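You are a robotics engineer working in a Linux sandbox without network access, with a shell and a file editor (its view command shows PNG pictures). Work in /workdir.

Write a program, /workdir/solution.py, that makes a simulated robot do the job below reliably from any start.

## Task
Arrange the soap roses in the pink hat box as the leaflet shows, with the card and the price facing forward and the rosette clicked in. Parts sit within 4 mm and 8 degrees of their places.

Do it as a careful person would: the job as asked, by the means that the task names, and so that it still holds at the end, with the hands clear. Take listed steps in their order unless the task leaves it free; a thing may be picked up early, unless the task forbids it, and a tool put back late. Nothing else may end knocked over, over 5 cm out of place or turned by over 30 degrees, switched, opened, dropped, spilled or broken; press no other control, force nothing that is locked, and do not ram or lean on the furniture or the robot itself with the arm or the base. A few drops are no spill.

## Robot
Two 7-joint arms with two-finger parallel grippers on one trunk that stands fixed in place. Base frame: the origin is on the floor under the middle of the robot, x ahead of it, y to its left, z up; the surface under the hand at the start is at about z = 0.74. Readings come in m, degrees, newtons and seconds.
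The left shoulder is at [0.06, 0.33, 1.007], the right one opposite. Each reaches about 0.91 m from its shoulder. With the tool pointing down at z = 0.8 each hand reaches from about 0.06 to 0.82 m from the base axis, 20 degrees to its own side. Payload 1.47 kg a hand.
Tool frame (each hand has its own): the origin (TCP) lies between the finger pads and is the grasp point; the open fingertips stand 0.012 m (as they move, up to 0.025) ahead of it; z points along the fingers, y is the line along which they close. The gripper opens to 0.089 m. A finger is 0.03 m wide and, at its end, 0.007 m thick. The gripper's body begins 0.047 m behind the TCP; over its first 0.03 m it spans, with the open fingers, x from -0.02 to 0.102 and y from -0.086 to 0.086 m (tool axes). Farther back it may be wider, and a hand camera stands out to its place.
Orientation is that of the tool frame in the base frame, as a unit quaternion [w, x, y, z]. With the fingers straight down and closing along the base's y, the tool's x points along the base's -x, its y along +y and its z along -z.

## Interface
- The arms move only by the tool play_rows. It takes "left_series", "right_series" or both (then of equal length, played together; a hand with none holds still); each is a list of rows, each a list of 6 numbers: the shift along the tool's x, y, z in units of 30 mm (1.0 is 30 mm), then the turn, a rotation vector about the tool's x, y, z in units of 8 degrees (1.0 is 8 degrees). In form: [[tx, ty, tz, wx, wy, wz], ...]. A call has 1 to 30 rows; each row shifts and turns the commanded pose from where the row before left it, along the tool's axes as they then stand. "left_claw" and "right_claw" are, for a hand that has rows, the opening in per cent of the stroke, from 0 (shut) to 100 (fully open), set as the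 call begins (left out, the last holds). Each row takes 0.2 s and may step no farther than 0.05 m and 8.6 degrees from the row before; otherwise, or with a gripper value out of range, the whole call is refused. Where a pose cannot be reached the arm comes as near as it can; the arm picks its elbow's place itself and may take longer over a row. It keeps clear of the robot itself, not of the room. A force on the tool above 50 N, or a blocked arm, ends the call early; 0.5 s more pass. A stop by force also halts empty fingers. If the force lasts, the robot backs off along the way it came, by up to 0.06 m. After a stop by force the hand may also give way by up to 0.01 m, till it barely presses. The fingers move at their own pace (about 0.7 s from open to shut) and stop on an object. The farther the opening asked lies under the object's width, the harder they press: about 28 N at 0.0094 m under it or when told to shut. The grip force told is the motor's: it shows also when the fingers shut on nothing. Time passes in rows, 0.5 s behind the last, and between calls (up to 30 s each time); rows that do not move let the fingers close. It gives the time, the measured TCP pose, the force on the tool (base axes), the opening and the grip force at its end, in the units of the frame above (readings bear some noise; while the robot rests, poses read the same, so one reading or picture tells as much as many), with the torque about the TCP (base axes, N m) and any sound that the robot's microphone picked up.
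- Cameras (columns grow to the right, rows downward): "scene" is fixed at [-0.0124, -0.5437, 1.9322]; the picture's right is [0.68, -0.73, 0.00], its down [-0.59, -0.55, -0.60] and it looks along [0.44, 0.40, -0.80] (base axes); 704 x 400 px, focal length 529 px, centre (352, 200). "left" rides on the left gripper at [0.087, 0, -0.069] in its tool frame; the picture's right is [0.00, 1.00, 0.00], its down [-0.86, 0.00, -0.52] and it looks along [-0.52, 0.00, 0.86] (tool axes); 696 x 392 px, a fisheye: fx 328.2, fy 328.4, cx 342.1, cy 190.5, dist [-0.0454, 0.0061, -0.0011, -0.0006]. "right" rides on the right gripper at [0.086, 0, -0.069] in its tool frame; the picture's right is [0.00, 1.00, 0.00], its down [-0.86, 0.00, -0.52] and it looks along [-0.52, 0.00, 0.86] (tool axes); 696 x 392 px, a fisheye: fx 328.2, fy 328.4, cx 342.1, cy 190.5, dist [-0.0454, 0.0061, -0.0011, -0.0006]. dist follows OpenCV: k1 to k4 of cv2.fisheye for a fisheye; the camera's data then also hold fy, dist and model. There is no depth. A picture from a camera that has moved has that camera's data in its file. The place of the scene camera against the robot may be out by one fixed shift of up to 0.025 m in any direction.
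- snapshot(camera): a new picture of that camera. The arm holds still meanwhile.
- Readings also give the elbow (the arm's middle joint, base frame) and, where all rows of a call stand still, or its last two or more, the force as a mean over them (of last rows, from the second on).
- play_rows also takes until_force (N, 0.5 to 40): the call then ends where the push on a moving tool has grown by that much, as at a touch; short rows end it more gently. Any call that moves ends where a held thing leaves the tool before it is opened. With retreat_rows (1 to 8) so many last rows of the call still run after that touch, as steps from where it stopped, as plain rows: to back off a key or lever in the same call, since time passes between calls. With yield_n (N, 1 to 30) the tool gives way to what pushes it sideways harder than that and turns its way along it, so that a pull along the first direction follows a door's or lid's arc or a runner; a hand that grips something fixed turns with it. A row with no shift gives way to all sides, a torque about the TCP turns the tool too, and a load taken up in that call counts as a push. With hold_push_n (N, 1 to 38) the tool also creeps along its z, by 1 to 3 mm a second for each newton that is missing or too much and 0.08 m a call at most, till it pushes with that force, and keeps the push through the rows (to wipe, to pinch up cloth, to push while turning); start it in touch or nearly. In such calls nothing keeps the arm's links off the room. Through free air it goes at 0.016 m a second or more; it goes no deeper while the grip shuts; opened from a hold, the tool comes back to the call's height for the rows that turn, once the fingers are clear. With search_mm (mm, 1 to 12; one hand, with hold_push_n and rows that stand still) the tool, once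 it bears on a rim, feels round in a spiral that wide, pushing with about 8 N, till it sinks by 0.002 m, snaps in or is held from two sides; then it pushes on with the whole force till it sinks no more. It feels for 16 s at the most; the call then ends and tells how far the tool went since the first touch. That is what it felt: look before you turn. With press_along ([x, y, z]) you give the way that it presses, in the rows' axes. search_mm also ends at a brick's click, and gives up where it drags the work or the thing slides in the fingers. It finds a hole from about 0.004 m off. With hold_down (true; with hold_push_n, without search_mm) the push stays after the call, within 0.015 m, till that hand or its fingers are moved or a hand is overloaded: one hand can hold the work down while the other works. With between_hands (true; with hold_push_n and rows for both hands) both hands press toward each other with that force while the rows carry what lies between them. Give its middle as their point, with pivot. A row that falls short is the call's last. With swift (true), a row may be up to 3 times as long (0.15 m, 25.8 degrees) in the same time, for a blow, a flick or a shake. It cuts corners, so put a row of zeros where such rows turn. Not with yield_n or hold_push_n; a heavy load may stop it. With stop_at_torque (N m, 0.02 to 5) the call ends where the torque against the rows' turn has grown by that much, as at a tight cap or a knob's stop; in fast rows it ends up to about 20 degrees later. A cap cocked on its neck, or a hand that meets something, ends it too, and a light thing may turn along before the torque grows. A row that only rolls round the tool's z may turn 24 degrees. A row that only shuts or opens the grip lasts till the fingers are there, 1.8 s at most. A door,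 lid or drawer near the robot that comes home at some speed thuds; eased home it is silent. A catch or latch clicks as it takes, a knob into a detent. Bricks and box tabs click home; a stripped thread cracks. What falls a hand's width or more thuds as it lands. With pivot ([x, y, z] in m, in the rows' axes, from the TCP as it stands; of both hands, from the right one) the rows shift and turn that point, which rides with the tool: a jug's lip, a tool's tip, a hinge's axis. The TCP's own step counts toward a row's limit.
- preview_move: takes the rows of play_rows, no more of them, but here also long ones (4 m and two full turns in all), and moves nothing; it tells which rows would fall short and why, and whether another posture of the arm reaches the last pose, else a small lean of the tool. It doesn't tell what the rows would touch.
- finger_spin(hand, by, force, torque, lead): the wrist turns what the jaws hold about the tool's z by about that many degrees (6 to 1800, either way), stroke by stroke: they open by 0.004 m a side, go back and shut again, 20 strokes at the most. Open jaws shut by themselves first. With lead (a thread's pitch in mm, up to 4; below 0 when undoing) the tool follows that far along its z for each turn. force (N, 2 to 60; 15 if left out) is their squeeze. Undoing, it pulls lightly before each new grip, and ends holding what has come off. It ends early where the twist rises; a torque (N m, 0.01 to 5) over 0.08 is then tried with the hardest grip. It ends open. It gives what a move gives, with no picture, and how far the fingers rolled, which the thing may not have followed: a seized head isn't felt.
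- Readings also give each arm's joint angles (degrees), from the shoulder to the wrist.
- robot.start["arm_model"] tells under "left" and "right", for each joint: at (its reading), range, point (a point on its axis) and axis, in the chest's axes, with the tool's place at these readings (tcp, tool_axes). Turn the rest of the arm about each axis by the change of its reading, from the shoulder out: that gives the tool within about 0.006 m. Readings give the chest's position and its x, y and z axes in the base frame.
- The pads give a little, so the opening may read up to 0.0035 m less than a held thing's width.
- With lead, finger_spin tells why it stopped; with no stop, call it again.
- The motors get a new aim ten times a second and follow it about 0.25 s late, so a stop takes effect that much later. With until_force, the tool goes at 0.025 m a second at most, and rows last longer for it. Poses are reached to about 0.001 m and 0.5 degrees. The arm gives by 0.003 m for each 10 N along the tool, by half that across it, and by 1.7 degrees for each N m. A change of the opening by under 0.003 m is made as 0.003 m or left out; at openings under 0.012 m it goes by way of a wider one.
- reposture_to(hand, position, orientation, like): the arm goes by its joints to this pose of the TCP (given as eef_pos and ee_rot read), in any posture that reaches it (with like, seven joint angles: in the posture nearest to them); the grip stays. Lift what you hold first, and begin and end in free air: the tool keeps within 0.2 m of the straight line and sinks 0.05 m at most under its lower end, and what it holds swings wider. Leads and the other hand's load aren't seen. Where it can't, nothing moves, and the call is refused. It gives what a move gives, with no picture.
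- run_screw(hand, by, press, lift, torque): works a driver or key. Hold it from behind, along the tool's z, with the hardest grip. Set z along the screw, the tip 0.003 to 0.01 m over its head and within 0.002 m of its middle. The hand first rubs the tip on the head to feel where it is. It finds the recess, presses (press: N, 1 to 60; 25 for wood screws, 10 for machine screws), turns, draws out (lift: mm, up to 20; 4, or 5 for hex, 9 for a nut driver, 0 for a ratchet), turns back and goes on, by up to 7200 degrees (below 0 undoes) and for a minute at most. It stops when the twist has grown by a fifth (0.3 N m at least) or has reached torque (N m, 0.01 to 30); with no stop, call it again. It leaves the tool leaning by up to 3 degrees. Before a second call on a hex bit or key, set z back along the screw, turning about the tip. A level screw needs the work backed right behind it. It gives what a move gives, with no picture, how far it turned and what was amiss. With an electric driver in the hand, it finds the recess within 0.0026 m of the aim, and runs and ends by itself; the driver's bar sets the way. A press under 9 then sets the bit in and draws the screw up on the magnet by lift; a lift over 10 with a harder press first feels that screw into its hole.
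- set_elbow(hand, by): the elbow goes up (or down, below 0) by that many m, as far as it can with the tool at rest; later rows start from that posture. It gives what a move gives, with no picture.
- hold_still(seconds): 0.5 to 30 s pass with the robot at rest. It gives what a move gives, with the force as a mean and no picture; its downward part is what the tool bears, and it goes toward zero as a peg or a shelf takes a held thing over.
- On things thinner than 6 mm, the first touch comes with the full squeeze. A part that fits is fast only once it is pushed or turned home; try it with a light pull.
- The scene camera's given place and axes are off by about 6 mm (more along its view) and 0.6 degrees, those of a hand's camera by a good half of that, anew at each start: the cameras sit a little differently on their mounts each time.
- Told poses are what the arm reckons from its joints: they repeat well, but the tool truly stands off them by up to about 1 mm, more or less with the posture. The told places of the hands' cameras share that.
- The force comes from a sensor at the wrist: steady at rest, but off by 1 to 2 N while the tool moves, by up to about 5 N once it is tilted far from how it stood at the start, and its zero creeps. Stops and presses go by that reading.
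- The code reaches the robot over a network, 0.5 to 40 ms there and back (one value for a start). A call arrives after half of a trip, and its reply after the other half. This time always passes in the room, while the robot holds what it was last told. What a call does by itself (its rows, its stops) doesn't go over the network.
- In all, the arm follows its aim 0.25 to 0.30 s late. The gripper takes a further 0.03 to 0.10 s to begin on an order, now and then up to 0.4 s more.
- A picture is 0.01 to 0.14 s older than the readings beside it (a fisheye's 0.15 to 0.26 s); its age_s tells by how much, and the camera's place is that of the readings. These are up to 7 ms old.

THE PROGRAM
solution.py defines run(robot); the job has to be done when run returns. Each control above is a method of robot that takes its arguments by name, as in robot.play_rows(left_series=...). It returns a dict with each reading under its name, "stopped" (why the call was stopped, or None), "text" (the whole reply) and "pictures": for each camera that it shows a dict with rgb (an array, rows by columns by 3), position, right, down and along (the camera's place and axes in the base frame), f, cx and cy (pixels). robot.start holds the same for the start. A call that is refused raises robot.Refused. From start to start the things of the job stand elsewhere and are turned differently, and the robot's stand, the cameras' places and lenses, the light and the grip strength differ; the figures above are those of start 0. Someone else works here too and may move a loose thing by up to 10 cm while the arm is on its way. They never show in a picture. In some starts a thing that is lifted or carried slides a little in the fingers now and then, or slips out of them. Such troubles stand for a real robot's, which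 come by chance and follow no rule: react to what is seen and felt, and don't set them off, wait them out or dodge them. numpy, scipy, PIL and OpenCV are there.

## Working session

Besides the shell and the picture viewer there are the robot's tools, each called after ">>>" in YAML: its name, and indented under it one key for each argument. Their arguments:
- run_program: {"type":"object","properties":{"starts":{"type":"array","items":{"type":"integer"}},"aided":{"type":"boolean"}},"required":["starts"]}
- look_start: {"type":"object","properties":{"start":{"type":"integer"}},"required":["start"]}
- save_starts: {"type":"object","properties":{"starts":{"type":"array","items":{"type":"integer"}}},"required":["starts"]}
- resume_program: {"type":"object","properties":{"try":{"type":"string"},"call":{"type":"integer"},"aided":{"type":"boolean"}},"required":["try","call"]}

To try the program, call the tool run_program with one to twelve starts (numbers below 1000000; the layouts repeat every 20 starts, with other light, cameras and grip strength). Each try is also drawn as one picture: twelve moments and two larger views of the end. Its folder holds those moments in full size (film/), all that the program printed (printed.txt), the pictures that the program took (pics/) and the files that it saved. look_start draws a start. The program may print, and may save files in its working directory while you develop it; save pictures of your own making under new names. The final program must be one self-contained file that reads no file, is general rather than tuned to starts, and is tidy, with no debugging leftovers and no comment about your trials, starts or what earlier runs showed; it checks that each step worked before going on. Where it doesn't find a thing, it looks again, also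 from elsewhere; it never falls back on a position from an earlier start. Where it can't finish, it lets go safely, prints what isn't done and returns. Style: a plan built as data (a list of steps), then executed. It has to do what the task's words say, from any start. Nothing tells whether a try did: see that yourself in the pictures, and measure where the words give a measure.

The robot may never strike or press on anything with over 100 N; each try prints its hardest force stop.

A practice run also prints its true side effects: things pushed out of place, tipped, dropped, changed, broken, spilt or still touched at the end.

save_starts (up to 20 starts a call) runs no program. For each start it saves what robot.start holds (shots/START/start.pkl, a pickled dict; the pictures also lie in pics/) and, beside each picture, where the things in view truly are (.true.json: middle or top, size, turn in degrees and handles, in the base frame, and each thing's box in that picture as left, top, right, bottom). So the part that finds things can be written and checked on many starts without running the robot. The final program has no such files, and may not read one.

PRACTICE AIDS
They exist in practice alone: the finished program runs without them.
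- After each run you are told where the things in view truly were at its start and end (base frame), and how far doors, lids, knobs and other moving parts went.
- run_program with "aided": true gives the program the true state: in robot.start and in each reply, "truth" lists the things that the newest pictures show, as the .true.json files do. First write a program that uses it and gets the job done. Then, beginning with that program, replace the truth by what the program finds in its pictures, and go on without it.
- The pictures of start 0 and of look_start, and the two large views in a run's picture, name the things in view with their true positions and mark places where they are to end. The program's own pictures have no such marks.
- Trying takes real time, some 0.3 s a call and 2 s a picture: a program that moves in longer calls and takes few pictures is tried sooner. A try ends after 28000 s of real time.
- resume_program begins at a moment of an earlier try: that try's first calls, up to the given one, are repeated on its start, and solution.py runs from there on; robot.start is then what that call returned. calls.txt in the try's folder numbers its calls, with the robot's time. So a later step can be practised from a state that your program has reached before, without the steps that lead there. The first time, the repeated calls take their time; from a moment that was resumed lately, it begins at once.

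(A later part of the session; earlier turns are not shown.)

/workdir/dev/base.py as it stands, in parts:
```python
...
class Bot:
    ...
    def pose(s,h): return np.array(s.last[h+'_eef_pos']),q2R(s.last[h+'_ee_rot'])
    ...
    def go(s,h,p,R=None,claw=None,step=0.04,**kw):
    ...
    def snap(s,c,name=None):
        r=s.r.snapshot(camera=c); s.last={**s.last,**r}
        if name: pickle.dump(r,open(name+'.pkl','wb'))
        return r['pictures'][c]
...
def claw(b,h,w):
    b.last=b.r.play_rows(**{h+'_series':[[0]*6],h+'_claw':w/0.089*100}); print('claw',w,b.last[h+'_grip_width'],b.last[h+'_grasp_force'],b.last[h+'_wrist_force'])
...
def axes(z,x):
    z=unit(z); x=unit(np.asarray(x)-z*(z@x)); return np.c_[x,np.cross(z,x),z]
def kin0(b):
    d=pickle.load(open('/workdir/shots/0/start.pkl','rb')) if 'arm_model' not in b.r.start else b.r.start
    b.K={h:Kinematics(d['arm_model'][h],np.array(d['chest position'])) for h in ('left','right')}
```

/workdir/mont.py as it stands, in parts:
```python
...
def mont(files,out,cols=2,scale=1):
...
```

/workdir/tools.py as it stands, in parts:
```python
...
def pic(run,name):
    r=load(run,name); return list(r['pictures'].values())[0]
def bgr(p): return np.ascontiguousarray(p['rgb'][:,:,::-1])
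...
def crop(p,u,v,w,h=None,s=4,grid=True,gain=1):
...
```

```bash
cd /workdir && ls && ls runs runs/010* && cat runs/010*/printed.txt
```

```text
ba.py
dev
mont.py
pics
runs
shots
solution.py
start0
tools.py
v
x005.pkl
runs:
002_start1
003_start1
004_start1
005_start6
006_start6
007_start6
008_start6
009_start6
010_start6

runs/010_start6:
a0.pkl
a1.pkl
a2.pkl
a3.pkl
a4.pkl
a5.pkl
a6.pkl
a7.pkl
a8.pkl
a9_12.pkl
a9_4.pkl
a9_8.pkl
calls.txt
film
film.png
pics
printed.txt
solution.py
right t 62.8 err [ 0.5656  0.4801 -0.7049] [0.2 0.2 0.2] [ 1.  0. -2. -0.  1.  0. -1.] None
claw 0.025 0.0252 0.1 [-0.3, 0.4, 0.2]
right err [ 0.3207 -0.9253  1.3803] [-0.2582 -0.1121 -0.0049] [0.7, 50.8, -1.0, 64.2, -17.2, 73.2, -146.8] [-0.3, 0.5, -0.2] 0.0252
STOP stopped in row 2 (right hand): the force on the tool changed by as much as was asked; the commanded pose now lies on the row's line, as far along as the tool got
right err [-0.5344  0.2801  1.2951] [-0.2287  0.0161  0.0869] [-0.4, 52.0, -1.0, 68.3, -17.9, 67.8, -146.1] [0.0, -0.1, 0.2] 0.0252
claw 0 0.0065 27.6 [0.3, 1.4, 1.6]
right err [-0.6344 -1.0199 -0.4049] [ 0.1427  0.0253 -0.0243] [-0.2, 48.5, -0.2, 42.1, -16.9, 96.6, -154.2] [-0.5, 0.4, 0.1] 0.0065
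right t 74.7 err [-0.4589 -0.495  -0.4049] [-0.1 -0.1  0. ] [ 1. -0. -0.  0. -0. -0.  0.] None
right err [-0.3589  0.805   0.2951] [-0.1041 -0.1185  0.0341] [8.8, -1.7, 0.0, 145.8, 11.4, 52.6, -64.5] [0.0, -0.4, 0.3] 0.0065
STOP stopped in row 1 (right hand): the force on the tool changed by as much as was asked; the commanded pose now lies on the row's line, as far along as the tool got
right err [0.4411 0.005  0.9951] [0.1711 0.326  0.081 ] [8.7, 1.8, -0.1, 145.9, 12.2, 49.6, -65.8] [0.3, -0.2, 1.0] 0.0065
claw 0.025 0.0247 0.1 [0.4, -0.3, 0.3]
right err [-0.4589 -0.795   0.6951] [ 0.0431 -0.3135  0.1604] [8.1, -13.7, -0.4, 139.0, 9.4, 71.0, -61.7] [0.0, -0.2, 0.1] 0.0247
right t 82.2 err [-0.1107 -0.6932  0.0401] [ 0.2 -0.2  0. ] [ 2.  0. -2. -0. -0. -0. -0.] None
right err [-0.4502  0.3163 -0.1538] [ 0.0494  0.1627 -0.178 ] [-33.8, 10.0, -2.2, 155.9, 65.3, 70.8, -145.3] [1.4, -1.6, 0.4] 0.0247
STOP stopped in row 1 (right hand): the force on the tool changed by as much as was asked; the commanded pose now lies on the row's line, as far along as the tool got
right err [-0.7923 -1.1217  0.2216] [-0.0326  0.3326  0.2154] [-30.1, 13.1, 1.8, 156.3, 73.1, 67.4, -147.9] [1.0, -1.1, 0.7] 0.0247
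claw 0 0.0065 27.4 [4.0, -1.8, 4.4]
right err [-1.1923  0.6783 -0.6784] [-0.119   0.2896  0.1734] [-31.0, -29.8, -1.6, 158.3, 60.0, 85.9, -110.1] [1.3, -1.6, 0.1] 0.0065
right t 92.5 err [-0.5412  0.     -0.8202] [-0.1 -0.1  0. ] [-6. -0.  6.  0. -1. -0.  0.] None
right err [ 0.0588 -0.1     0.4798] [0.1242 0.0983 0.1042] [41.3, 8.7, 6.9, 118.0, 7.5, 60.3, 44.0] [-0.2, 0.3, 0.0] 0.0065
right err [ 0.4588 -0.1    -0.1202] [ 0.     -0.0158  0.    ] [46.3, 11.0, 2.0, 119.7, 8.5, 56.3, 43.1] [-0.1, 0.3, 0.4] 0.0099
left t 97.4 err [-0.0681  0.413  -0.1783] [-0.1 -0.1  0. ] [-1. -0.  1.  0.  0.  0. -0.] None
STOP stopped in row 1 (right hand): the force on the tool changed by as much as was asked; the commanded pose now lies on the row's line, as far along as the tool got
right err [-0.0412  0.1    15.7798] [-0.1042 -0.13    0.1242] [46.3, 12.0, 2.1, 120.3, 8.4, 54.7, 43.0] [0.3, 0.2, 0.0] 0.0099
STOP stopped in row 6 (right hand): the force on the tool changed by as much as was asked; the commanded pose now lies on the row's line, as far along as the tool got
right err [ 0.8588  0.5    11.5798] [ 0.     -0.2442  0.    ] [46.2, 12.7, 2.2, 120.8, 8.4, 53.3, 42.9] [0.0, -0.2, 2.3] 0.0099
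0]]
stopped in row 6 (right hand): the force on the tool changed by as much as was asked; the commanded pose now lies on the row's line, as far along as the tool got
STOP stopped in row 3 (right hand): the force on the tool changed by as much as was asked; the commanded pose now lies on the row's line, as far along as the tool got
right err [ 0.7588  0.1    11.5798] [ 0.1142 -0.13   -0.01  ] [46.0, 12.6, 2.3, 120.9, 8.7, 53.2, 42.6] [0.2, -0.9, 2.2] 0.0099
0]]
stopped in row 3 (right hand): the force on the tool changed by as much as was asked; the commanded pose now lies on the row's line, as far along as the tool got
STOP stopped in row 4 (right hand): the force on the tool changed by as much as was asked; the commanded pose now lies on the row's line, as far along as the tool got
right err [ 1.3588  0.7    11.4798] [-0.01    0.2125 -0.1142] [45.8, 13.0, 2.4, 120.3, 8.8, 53.9, 42.7] [0.3, -0.7, 3.1] 0.0099
0]]
stopped in row 4 (right hand): the force on the tool changed by as much as was asked; the commanded pose now lies on the row's line, as far along as the tool got
```

```bash
cd /workdir && cat dev/base.py dev/kin.py && cat dev/e8.py && cat tools.py mont.py ba.py
```

```text
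import numpy as np, cv2, pickle
from scipy.spatial.transform import Rotation as Rot
np.set_printoptions(precision=4,suppress=True,linewidth=200)
def unit(v):
    v=np.asarray(v,float); return v/np.linalg.norm(v)
def q2R(q): return Rot.from_quat([q[1],q[2],q[3],q[0]]).as_matrix()
def R2q(R):
    x,y,z,w=Rot.from_matrix(R).as_quat(); return [float(w),float(x),float(y),float(z)]
def rx(a): return Rot.from_euler('x',a,degrees=True).as_matrix()
def ry(a): return Rot.from_euler('y',a,degrees=True).as_matrix()
def rz(a): return Rot.from_euler('z',a,degrees=True).as_matrix()
DOWN=np.diag([-1.,1.,-1.])
CAMP=np.array([0.0865,0,-0.069])
class Bot:
    def __init__(s,robot):
        s.r=robot; s.last=robot.start; s.n=0
    def pose(s,h): return np.array(s.last[h+'_eef_pos']),q2R(s.last[h+'_ee_rot'])
    def rows(s,h,p,R,step=0.04,ang=7.5):
        p0,R0=s.pose(h); p=np.asarray(p,float)
        w=Rot.from_matrix(R0.T@R).as_rotvec()
        n=max(1,int(np.ceil(max(np.linalg.norm(p-p0)/step,np.degrees(np.linalg.norm(w))/ang))))
        out=[]
        for i in range(n):
            Ri=R0@Rot.from_rotvec(w*i/n).as_matrix()
            out.append([*(Ri.T@(p-p0)/n/0.03),*(np.degrees(w)/n/8)])
        return [[float(x) for x in r] for r in out]
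    def go(s,h,p,R=None,claw=None,step=0.04,**kw):
        if R is None: R=s.pose(h)[1]
        rows=s.rows(h,p,R,step)
        for i in range(0,len(rows),30):
            a={h+'_series':rows[i:i+30],**kw}
            if claw is not None: a[h+'_claw']=claw
            s.last=s.r.play_rows(**a)
            if s.last['stopped']: print('STOP',s.last['stopped']); break
        q,Q=s.pose(h)
        print(h,'err',(q-p)*1000,np.degrees(Rot.from_matrix(Q@R.T).as_rotvec()),s.last[h+'_joint angles'],s.last[h+'_wrist_force'],s.last[h+'_grip_width'])
        return s.last
    def snap(s,c,name=None):
        r=s.r.snapshot(camera=c); s.last={**s.last,**r}
        if name: pickle.dump(r,open(name+'.pkl','wb'))
        return r['pictures'][c]
    def look(s,h,target,dist,pitch,yaw=0,name=None):
        """pitch: camera's angle from straight down"""
        R=rz(yaw)@ry(-(pitch-31.1))@DOWN
        along=R@np.array([-0.517,0,0.856])
        s.go(h,np.asarray(target)-dist*along-R@CAMP,R)
        return s.snap(h,name)
    def kin(s):
        s.K={h:Kinematics(s.r.start['arm_model'][h],np.array(s.r.start['chest position'])) for h in ('left','right')}
    def travel(s,h,p,R):
        q,ok=s.K[h].inverse([frame(p,R)])
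        if not ok[0]: print('no ik',p); return False
        try:
            s.last=s.r.reposture_to(hand=h,position=[float(x) for x in p],orientation=R2q(R),like=[float(x) for x in np.degrees(q[0])])
        except s.r.Refused as e:
            print('refused',e); return False
        a,Q=s.pose(h)
        print(h,'t',s.last['t'],'err',(a-p)*1000,np.degrees(Rot.from_matrix(Q@R.T).as_rotvec()).round(1),np.round(s.last[h+'_joint angles']-np.degrees(q[0])),s.last['stopped'])
        return True
    def view(s,h,target,dist,pitch,yaw=0,name=None):
        R=rz(yaw)@ry(-(pitch-31.1))@DOWN
        along=R@np.array([-0.517,0,0.856])
        if s.travel(h,np.asarray(target)-dist*along-R@CAMP,R):
            s.last=s.r.hold_still(seconds=0.5)
            return s.snap(h,name)
def tips(w): return 0.012+0.055*np.sqrt(1-((w/2-0.009)/0.055)**2)-0.042
def claw(b,h,w):
    b.last=b.r.play_rows(**{h+'_series':[[0]*6],h+'_claw':w/0.089*100}); print('claw',w,b.last[h+'_grip_width'],b.last[h+'_grasp_force'],b.last[h+'_wrist_force'])
def near(b,p):
    for t in b.last['truth']:
        if np.linalg.norm(np.array(t['centre'])-p)<0.06: print('  truth',t['name'],t['centre'],t['yaw'],t['tilt'])
def axes(z,x):
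    z=unit(z); x=unit(np.asarray(x)-z*(z@x)); return np.c_[x,np.cross(z,x),z]
def kin0(b):
    d=pickle.load(open('/workdir/shots/0/start.pkl','rb')) if 'arm_model' not in b.r.start else b.r.start
    b.K={h:Kinematics(d['arm_model'][h],np.array(d['chest position'])) for h in ('left','right')}
def skew(v):
    return np.array([[0, -v[2], v[1]], [v[2], 0, -v[0]], [-v[1], v[0], 0]])

def frame(p, R):
    T = np.eye(4); T[:3, :3] = R; T[:3, 3] = p
    return T

class Kinematics:
    """Forward and inverse kinematics of one arm, for many poses at once."""
    def __init__(self, model, chest):
        self.at = np.radians(model['at'])
        self.limits = np.radians(model['range'])
        self.points = np.array(model['point']) + chest
        self.axes = np.array([unit(a) for a in model['axis']])
        self.cross = np.array([skew(a) for a in self.axes])
        self.tool = frame(np.array(model['tcp']) + chest, Rot.from_matrix(np.array(model['tool_axes']).T).as_matrix())
        self.shoulder = self.points[0]

    def forward(self, q):
        n = len(q)
        R, t = np.tile(np.eye(3), (n, 1, 1)), np.zeros((n, 3))
        axes, points = np.empty((n, 7, 3)), np.empty((n, 7, 3))
        for j, K in enumerate(self.cross):
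            axes[:, j], points[:, j] = R @ self.axes[j], R @ self.points[j] + t
            a = (q[:, j] - self.at[j])[:, None, None]
            R = R @ (np.eye(3) + np.sin(a) * K + (1 - np.cos(a)) * (K @ K))
            t = points[:, j] - R @ self.points[j]
        return R @ self.tool[:3, 3] + t, R @ self.tool[:3, :3], axes, points

    def inverse(self, poses, seed=None):
        poses = np.asarray(poses).reshape(-1, 4, 4)
        n = len(poses)
        P, Q = poses[:, :3, 3], poses[:, :3, :3]
        side = np.sign(self.shoulder[1])
        if seed is None:
            w = P - 0.25 * Q[:, :, 2] - self.shoulder
            q = np.tile(np.radians([0., 10, 0, 95, 0, 85, 0]), (n, 1))
            q[:, 0] = -side * np.arctan2(w[:, 1], w[:, 0])
            _, R, axes, _ = self.forward(q)
            E = np.swapaxes(R, 1, 2) @ Q
            twist = np.arctan2(E[:, 1, 0] - E[:, 0, 1], E[:, 0, 0] + E[:, 1, 1])
            q[:, 6] = twist * np.sign((axes[:, 6] * R[:, :, 2]).sum(1))
        else:
            q = np.tile(seed, (n, 1)) if np.ndim(seed) == 1 else np.array(seed)
        lo, hi = self.limits[:, 0] + np.radians(8), self.limits[:, 1] - np.radians(8)
        lo[3] = np.radians(24)
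        for it in range(40):
            p, R, axes, points = self.forward(q)
            e = np.c_[P - p, 0.25 * Rot.from_matrix(Q @ np.swapaxes(R, 1, 2)).as_rotvec()]
            J = np.concatenate([np.cross(axes, p[:, None] - points), 0.25 * axes], 2)
            pull = np.zeros_like(q)
            pull[:, 2] = -0.5 * q[:, 2] * (it < 25)
            w = np.where((q <= lo) | (q >= hi), 0.05, 1.0) * [1, 1, 0.5, 1, 1, 1, 1]
            Jw = J * w[:, :, None]
            rest = e - np.einsum('nji,nj->ni', J, pull)
            y = np.linalg.solve(np.swapaxes(J, 1, 2) @ Jw + 2e-5 * np.eye(6), rest[:, :, None])
            step = (Jw @ y)[:, :, 0] + pull
            q = np.clip(q + step / np.maximum(1, np.abs(step).max(1, keepdims=True) / 0.4), lo, hi)
        return q, np.linalg.norm(e, axis=1) < 0.001
def run(robot):
    b=Bot(robot); kin0(b); Z=np.array([0,0,1.]); h='right'
    O=np.array([0.6983,-0.41,0.7774]); d=unit([-0.893,0.36,-0.265]); n=np.array([0.095,-0.393,-0.912]); n=unit(n-d*(n@d))
    def grasp(O,d,n,beta,flip=1):
        c,s=np.cos(np.radians(beta)),np.sin(np.radians(beta))
        return axes(n*c+d*s,flip*(d*c-n*s))
    R=grasp(O,d,n,15); p=O+0.009*n-0.025*R[:,2]
    b.travel(h,p+0.15*Z,R); claw(b,h,0.025)
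    b.go(h,p-0.04*R[:,2],R); b.go(h,p,R,until_force=3); b.snap(h,'a0'); claw(b,h,0); b.snap(h,'a1')
    b.go(h,p+0.2*Z,R)
    Q=rz(70-np.degrees(np.arctan2(d[1],d[0]))); O2=np.array([0.36,-0.25,O[2]]); d=Q@d; n=Q@n; R=Q@R; p=O2+Q@(p-O)
    b.travel(h,p+0.15*Z,R); b.go(h,p+0.02*Z,R); b.go(h,p,R,until_force=2); claw(b,h,0.025); b.snap(h,'a2')
    b.go(h,p+0.12*Z,R)
    R=grasp(O2,d,n,80); p=O2+0.001*n+0.003*d-0.025*R[:,2]
    b.travel(h,p+0.12*Z-0.03*R[:,2],R)
    b.go(h,p-0.04*R[:,2],R); b.go(h,p,R,until_force=3); b.snap(h,'a3'); claw(b,h,0); b.snap(h,'a4')
    b.go(h,p+0.2*Z,R)
    G=np.linalg.inv(frame(O2,np.c_[n,np.cross(d,n),d]))@frame(p,R)
    c=np.array([0.4487,-0.007,0.]); f=np.array([-1.,0,0]); l=np.array([0,-1.,0])
    S=c+0.1048*f-0.0397*l+0.816*Z
    T=frame(S-0.003*f+0.006*Z,np.c_[f,np.cross(-Z,f),-Z])@G; p,R=T[:3,3],T[:3,:3]
    b.travel(h,p+0.14*Z,R); b.go(h,p+0.05*Z,R); b.go(h,p+0.024*Z,R,until_force=2); b.snap(h,'a5')
    b.view('left',S,0.17,70,-80,name='a6')
    b.go(h,p-0.003*Z,R,until_force=3); b.snap(h,'a7'); b.snap('left','a8')
    for F in (4,8,12):
        b.go(h,p-0.006*Z,R,until_force=F,step=0.003); print(b.last['text'].split('chest axes')[1][50:])
        b.snap('left','a9_%d'%F)
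import pickle,cv2,numpy as np,glob,json
from mont import mont
def load(run,name):
    r=pickle.load(open(glob.glob(f'/workdir/runs/{run}*/{name}.pkl')[0],'rb'))
    return r
def pic(run,name):
    r=load(run,name); return list(r['pictures'].values())[0]
def bgr(p): return np.ascontiguousarray(p['rgb'][:,:,::-1])
def project(p,X):
    X=np.asarray(X,float)-p['position']
    x,y,z=X@p['right'],X@p['down'],X@p['along']
    if 'dist' not in p: return np.stack([p['f']*x/z+p['cx'],p['f']*y/z+p['cy']],-1)
    r=np.hypot(x,y)+1e-12; t=np.arctan2(r,z); k=p['dist']
    d=t*(1+k[0]*t**2+k[1]*t**4+k[2]*t**6+k[3]*t**8)
    return np.stack([p['f']*d*x/r+p['cx'],p['fy']*d*y/r+p['cy']],-1)
def ray(p,uv):
    uv=np.asarray(uv,float)
    x=(uv[...,0]-p['cx'])/p['f']; y=(uv[...,1]-p['cy'])/p.get('fy',p['f'])
    if 'dist' in p:
        d=np.hypot(x,y)+1e-12; t=d.copy(); k=p['dist']
        for _ in range(8): t=d/(1+k[0]*t**2+k[1]*t**4+k[2]*t**6+k[3]*t**8)
        v=np.stack([np.sin(t)*x/d,np.sin(t)*y/d,np.cos(t)],-1)
    else:
        v=np.stack([x,y,np.ones_like(x)],-1); v/=np.linalg.norm(v,axis=-1,keepdims=True)
    return v@np.array([p['right'],p['down'],p['along']])
def onz(p,uv,z):
    d=ray(p,uv); return p['position']+d*((z-p['position'][2])/d[...,2])[...,None]
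def tri(obs):
    A=np.zeros((3,3));b=np.zeros(3)
    for p,uv in obs:
        d=ray(p,uv); M=np.eye(3)-np.outer(d,d); A+=M; b+=M@p['position']
    X=np.linalg.solve(A,b)
    return X,[float(np.linalg.norm(project(p,X)-uv).round(1)) for p,uv in obs]
def plane(p,c,ex,ey,half,res):
    n=int(2*half/res); g=(np.arange(n)-n/2)*res
    X=np.asarray(c)+g[None,:,None]*np.asarray(ex)+g[:,None,None]*np.asarray(ey)
    uv=project(p,X).astype(np.float32)
    return cv2.remap(bgr(p),uv[...,0],uv[...,1],cv2.INTER_CUBIC)
def ortho(p,c,half,res): return plane(p,c,[0,-1,0],[-1,0,0],half,res)
def crop(p,u,v,w,h=None,s=4,grid=True,gain=1):
    h=h or w
    im=bgr(p) if isinstance(p,dict) else p
    M=np.float32([[s,0,-(u-w/2)*s],[0,s,-(v-h/2)*s]])
    o=cv2.warpAffine(im,M,(int(w*s),int(h*s)),flags=cv2.INTER_CUBIC)
    o=np.clip(o*float(gain),0,255).astype(np.uint8)
    if grid:
        for x in range(int(np.ceil((u-w/2)/20))*20,int(u+w/2),20):
            X=int((x-u+w/2)*s); cv2.line(o,(X,0),(X,8),(255,255,0),1); cv2.putText(o,str(x),(X-12,20),0,0.4,(255,255,0),1)
        for y in range(int(np.ceil((v-h/2)/20))*20,int(v+h/2),20):
            Y=int((y-v+h/2)*s); cv2.line(o,(0,Y),(8,Y),(255,255,0),1); cv2.putText(o,str(y),(10,Y+4),0,0.4,(255,255,0),1)
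    return o
np.set_printoptions(precision=4,suppress=True,linewidth=200)
import sys,cv2,numpy as np
def mont(files,out,cols=2,scale=1):
    ims=[cv2.imread(f) if isinstance(f,str) else f for f in files]
    ims=[cv2.resize(i,None,fx=scale,fy=scale,interpolation=cv2.INTER_CUBIC) for i in ims]
    h=max(i.shape[0] for i in ims); w=max(i.shape[1] for i in ims)
    rows=(len(ims)+cols-1)//cols
    M=np.zeros((rows*h,cols*w,3),np.uint8)
    for k,i in enumerate(ims):
        r,c=divmod(k,cols); M[r*h:r*h+i.shape[0],c*w:c*w+i.shape[1]]=i
    cv2.imwrite(out,M)
if __name__=='__main__':
    mont(sys.argv[4:],sys.argv[1],int(sys.argv[2]),float(sys.argv[3]))
from tools import *
from scipy.spatial.transform import Rotation as Rot
from scipy.optimize import least_squares
from scipy import ndimage as ndi
def q2R(q): return Rot.from_quat([q[1],q[2],q[3],q[0]]).as_matrix()
def camR(p): return np.array([p['right'],p['down'],p['along']]).T
def holes(p):
    im=cv2.GaussianBlur(p['rgb'].astype(np.float32),(0,0),0.7)
    g=im[...,1]
    bg=cv2.medianBlur(p['rgb'],25).astype(np.float32)
    green=(bg[...,1]>1.05*bg[...,0])&(bg[...,1]>1.1*bg[...,2])
    cl=cv2.morphologyEx(g,cv2.MORPH_CLOSE,cv2.getStructuringElement(cv2.MORPH_ELLIPSE,(19,19)))
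    ref=np.minimum(cl,bg[...,1])
    m=(g<0.78*ref)&green
    n,lab,st,ce=cv2.connectedComponentsWithStats(m.astype(np.uint8))
    return np.array([list(ce[i])+[st[i,4],st[i,2],st[i,3]] for i in range(1,n) if 12<st[i,4]<300 and st[i,4]>0.55*st[i,2]*st[i,3]])
def fix(p,Rt,x):
    q=dict(p); q['position']=p['position']+Rt@x[:3]
    D=Rot.from_rotvec(Rt@x[3:6]).as_matrix()
    for k in ('right','down','along'): q[k]=D@p[k]
    return q
def loadfix(run,name,x,h='right'):
    r=load(run,name); return fix(r['pictures'][h],camR(r['pictures'][h]),np.asarray(x))
if __name__=='__main__':
    R=[load('005','box%02d'%i) for i in range(11)]
    P=[r['pictures']['right'] for r in R]; RT=[camR(p) for p in P]
    H=[holes(p) for p in P]
    def ring(b): 
        a=b[3]+np.arange(10)*np.pi/5
        return np.c_[b[0]+b[4]*np.cos(a),b[1]+b[4]*np.sin(a),np.full(10,b[2])]
    Q=onz(P[0],H[0][:,:2],0.812); Q=Q[np.linalg.norm(Q[:,:2]-[0.406,-0.007],axis=1)<0.1]; c=Q.mean(0); print(len(Q),c,np.linalg.norm(Q-c,axis=1))
    b0=[c[0],c[1],0.812,np.radians(-12),np.linalg.norm(Q-c,axis=1).mean()]
    def res(x,thr=12,verbose=False):
        out=[]
        for p,Rt,h in zip(P,RT,H):
            uv=project(fix(p,Rt,x[5:]),ring(x[:5]))
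            d=uv[:,None]-h[None,:,:2]; k=np.linalg.norm(d,axis=2).argmin(1); e=d[np.arange(10),k]
            ok=np.linalg.norm(e,axis=1)<thr
            if verbose: print(ok.sum(),e[ok].mean(0),e[ok].std(0),h[k][ok,3:].max(0),np.linalg.norm(p['position']-x[:3]))
            out.append(np.where(ok[:,None],e,thr*0.7).ravel())
        return np.concatenate(out)
    x=np.r_[b0,np.zeros(6)]
    for thr in (20,10,4): x=least_squares(res,x,args=(thr,),x_scale=1e-3,loss='soft_l1').x
    print(x[:3],np.degrees(x[3]),x[4],x[5:8]*1000,np.degrees(x[8:])); res(x,4,True)
    print(list(x[5:].round(5)))
    pickle.dump(x,open('x005.pkl','wb'))
    a=x[3]; f=np.array([np.cos(a),np.sin(a),0]); l=np.array([-np.sin(a),np.cos(a),0])
    ims=[]
    for z in (0.8,x[2],0.82,0.825):
        ims.append(np.mean([plane(fix(P[i],RT[i],x[5:]),[x[0],x[1],z],l,f,0.125,0.0005) for i in (1,4,6,10,8)],0).astype(np.uint8))
    mont(ims,'v/a.png',4,1)
```

```bash
cd /workdir && cat > /tmp/a.py <<'E'
import sys; sys.path.insert(0,'/workdir')
from tools import *
ims=[bgr(pic('010',n)) for n in ('a0','a1','a3','a4','a5','a6','a7','a9_12')]
mont(ims,'v/a.png',2,1)
E
python3 /tmp/a.py
```

```text
(no output)
```

View /workdir/v/a.png

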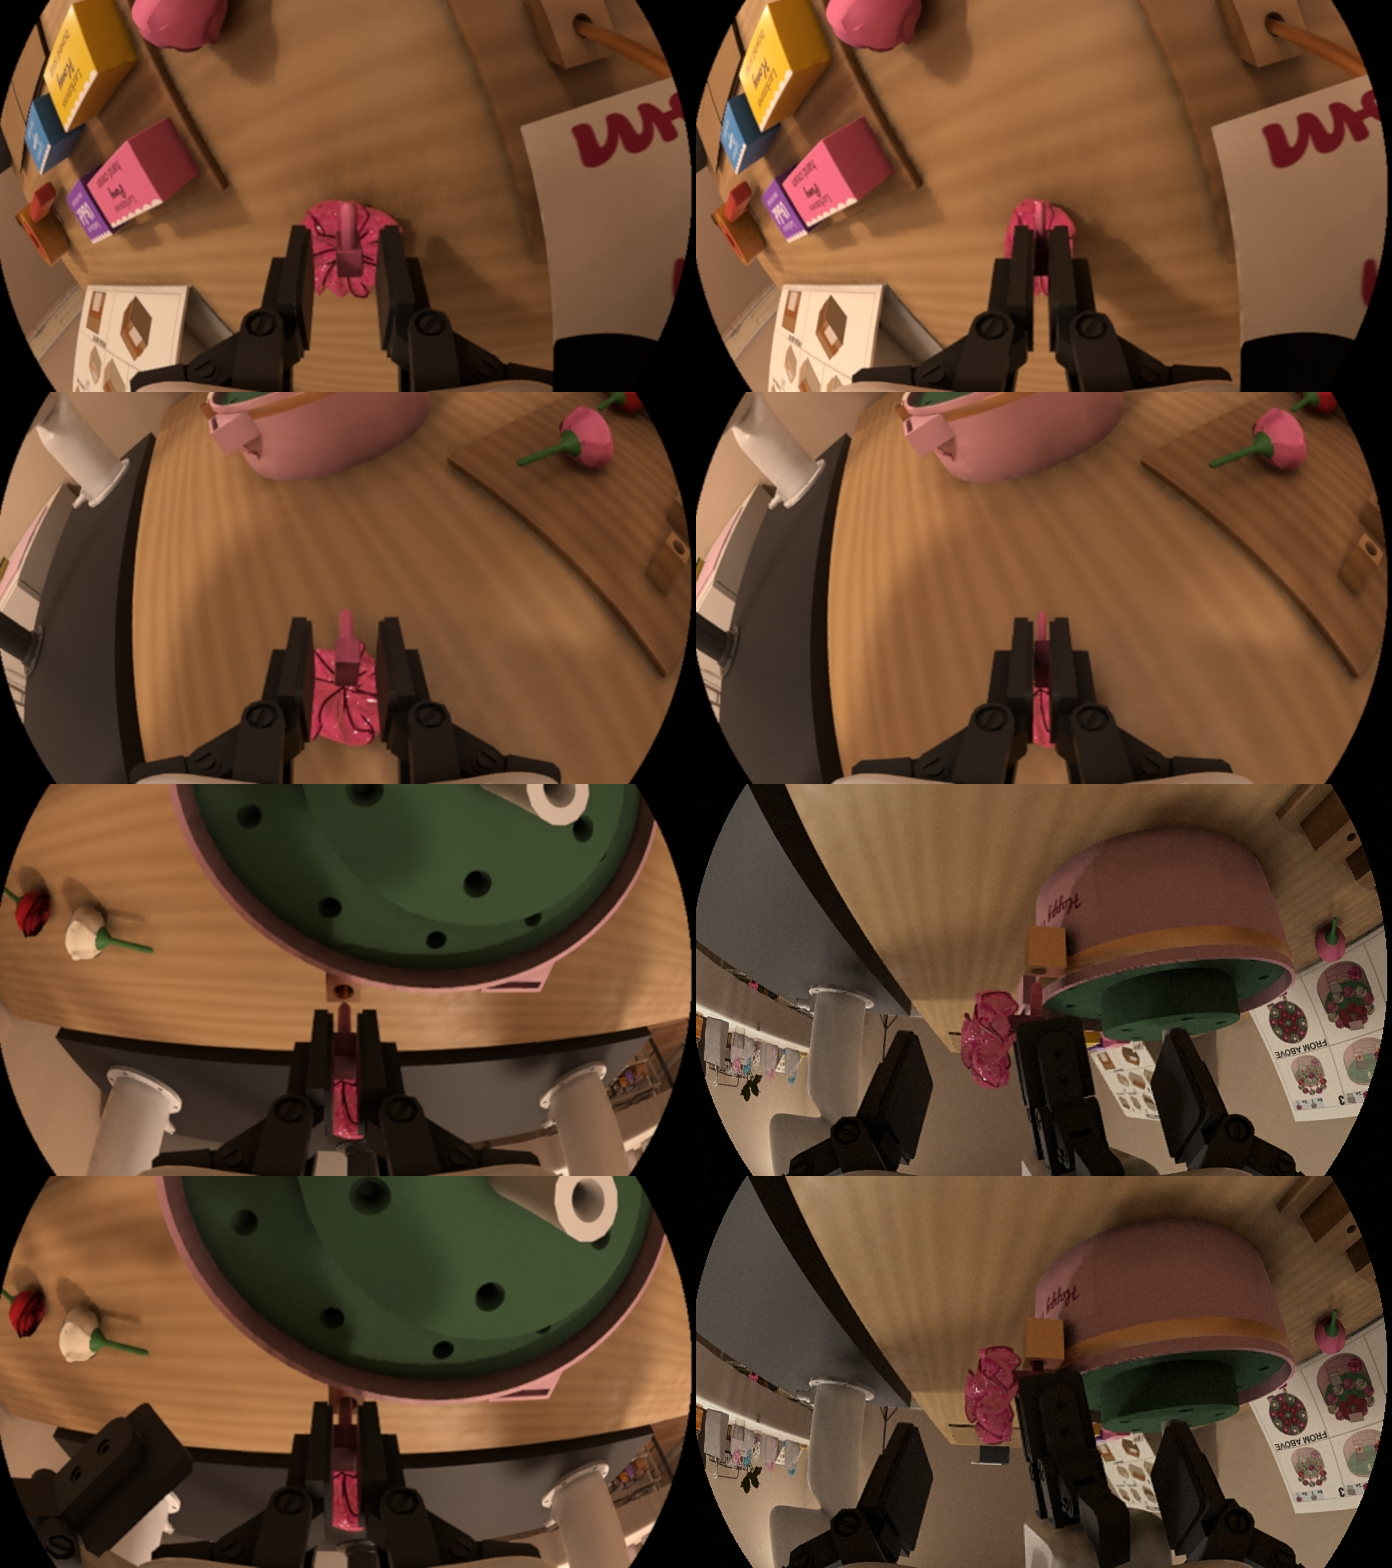

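```bash
cd /workdir && cat > /tmp/a.py <<'E'
import sys; sys.path.insert(0,'/workdir')
from tools import *
ims=[cv2.rotate(crop(pic('010',n),340,200,140,140,s=5,gain=2,grid=False),cv2.ROTATE_180) for n in ('a6','a8','a9_4','a9_12')]
mont(ims,'v/a.png',2,1)
E
python3 /tmp/a.py; cat runs/010*/calls.txt | tail -20
```

```text
61 86.0 s snapshot
62 87.0 s play_rows
63 87.0 s snapshot
64 88.6 s play_rows
65 92.5 s reposture_to
66 93.8 s play_rows
67 95.5 s play_rows
68 95.5 s snapshot
69 97.4 s reposture_to
70 98.4 s hold_still
71 98.4 s snapshot
72 99.8 s play_rows
73 99.8 s snapshot
74 99.9 s snapshot
75 101.6 s play_rows
76 101.6 s snapshot
77 102.8 s play_rows
78 102.8 s snapshot
79 104.1 s play_rows
80 104.2 s snapshot
```

View /workdir/v/a.png

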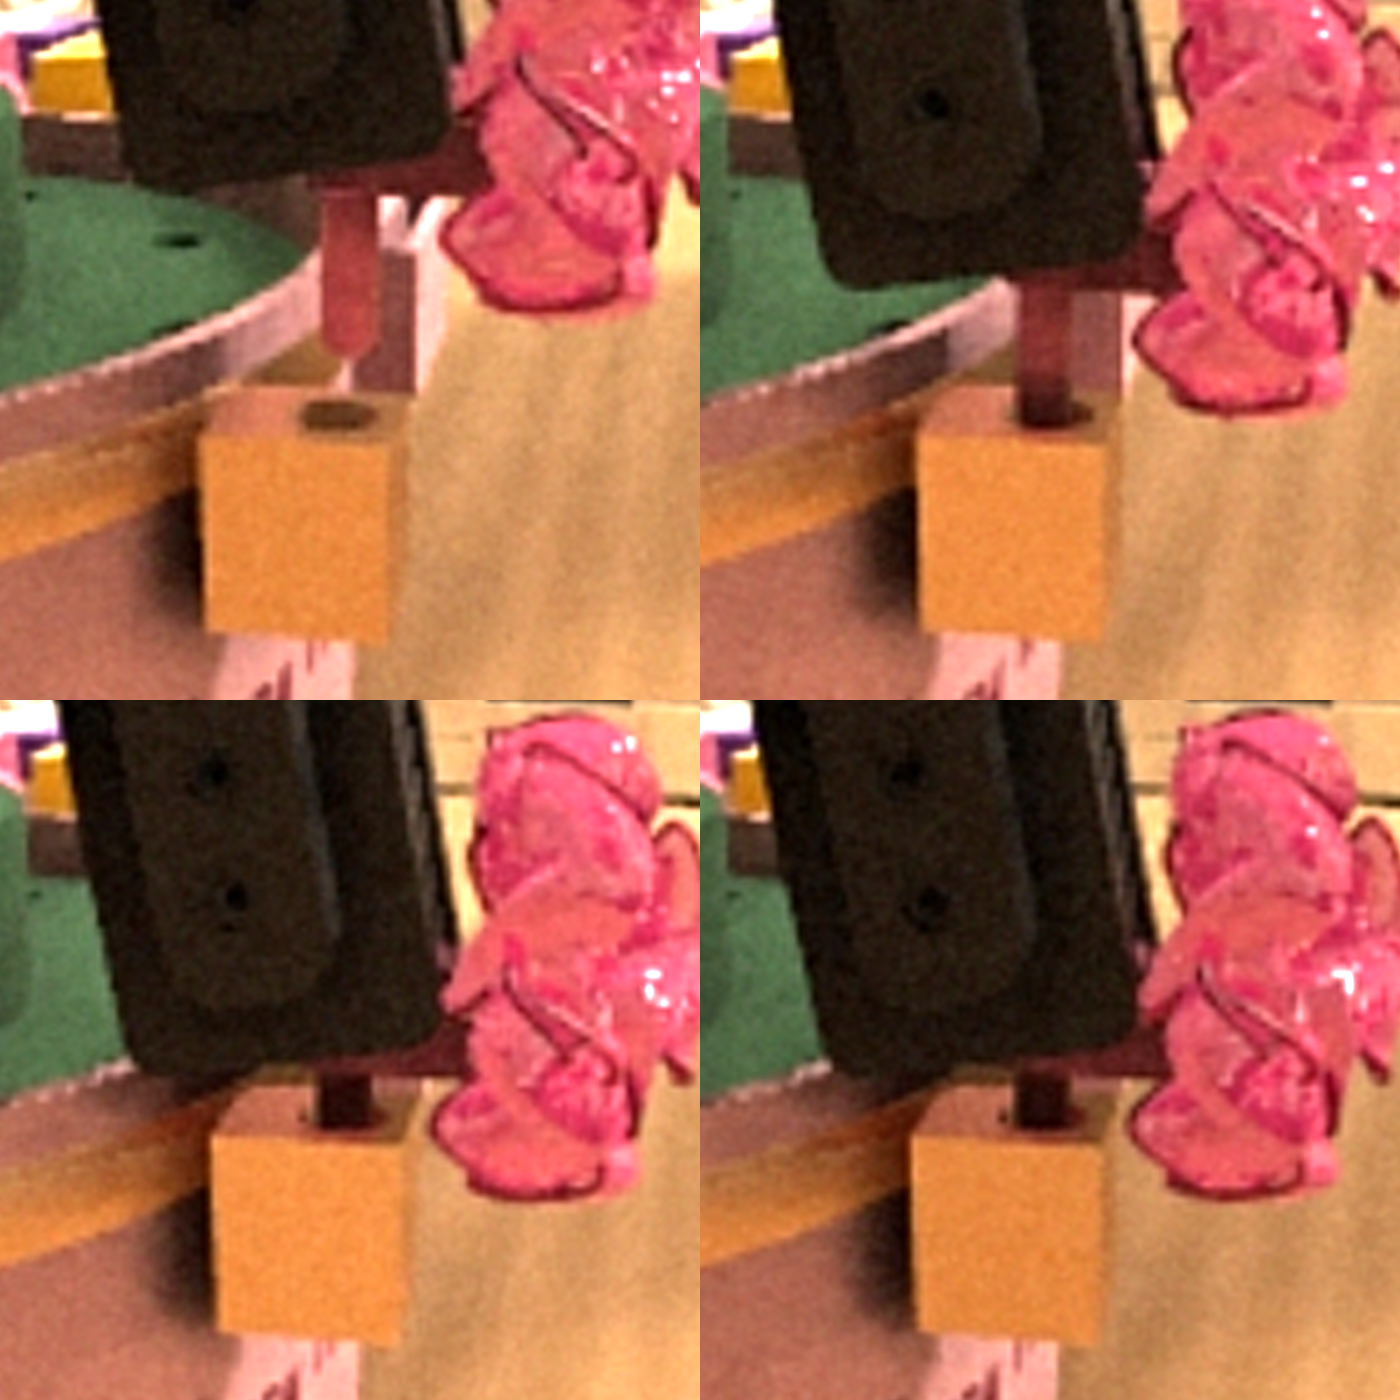

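```bash
cd /workdir
cat > dev/e9.py <<'E'
def run(robot):
    b=Bot(robot); kin0(b); Z=np.array([0,0,1.]); h='right'
    b.last=robot.hold_still(seconds=0.5)
    p,R=b.pose(h)
    c=np.array([0.4487,-0.007,0.]); f=np.array([-1.,0,0]); l=np.array([0,-1.,0])
    S=c+0.1048*f-0.0397*l+0.816*Z
    claw(b,h,0.02); b.snap('left','b0')
    b.go(h,p+0.03*Z,R); b.snap('left','b1'); b.snap(h,'b1r')
    R=axes(-Z,R[:,0]); p=S-0.003*f+(0.012+0.025)*Z
    b.go(h,p+0.025*Z,R); claw(b,h,0); b.snap('left','b2')
    b.go(h,p-0.004*Z,R,until_force=3); b.snap('left','b3')
    for F in (6,10,15,22):
        b.go(h,p-0.012*Z,R,until_force=F); print(b.last['text'].split('chest axes')[1][50:])
        print({k:v for k,v in b.last.items() if k not in ('text','pictures','truth')})
        b.snap('left','b4_%d'%F)
    b.go(h,p+0.03*Z,R); b.snap('left','b5'); b.snap(h,'b5r')
E
cat dev/base.py dev/kin.py dev/e9.py > solution.py
```

```text
(no output)
```

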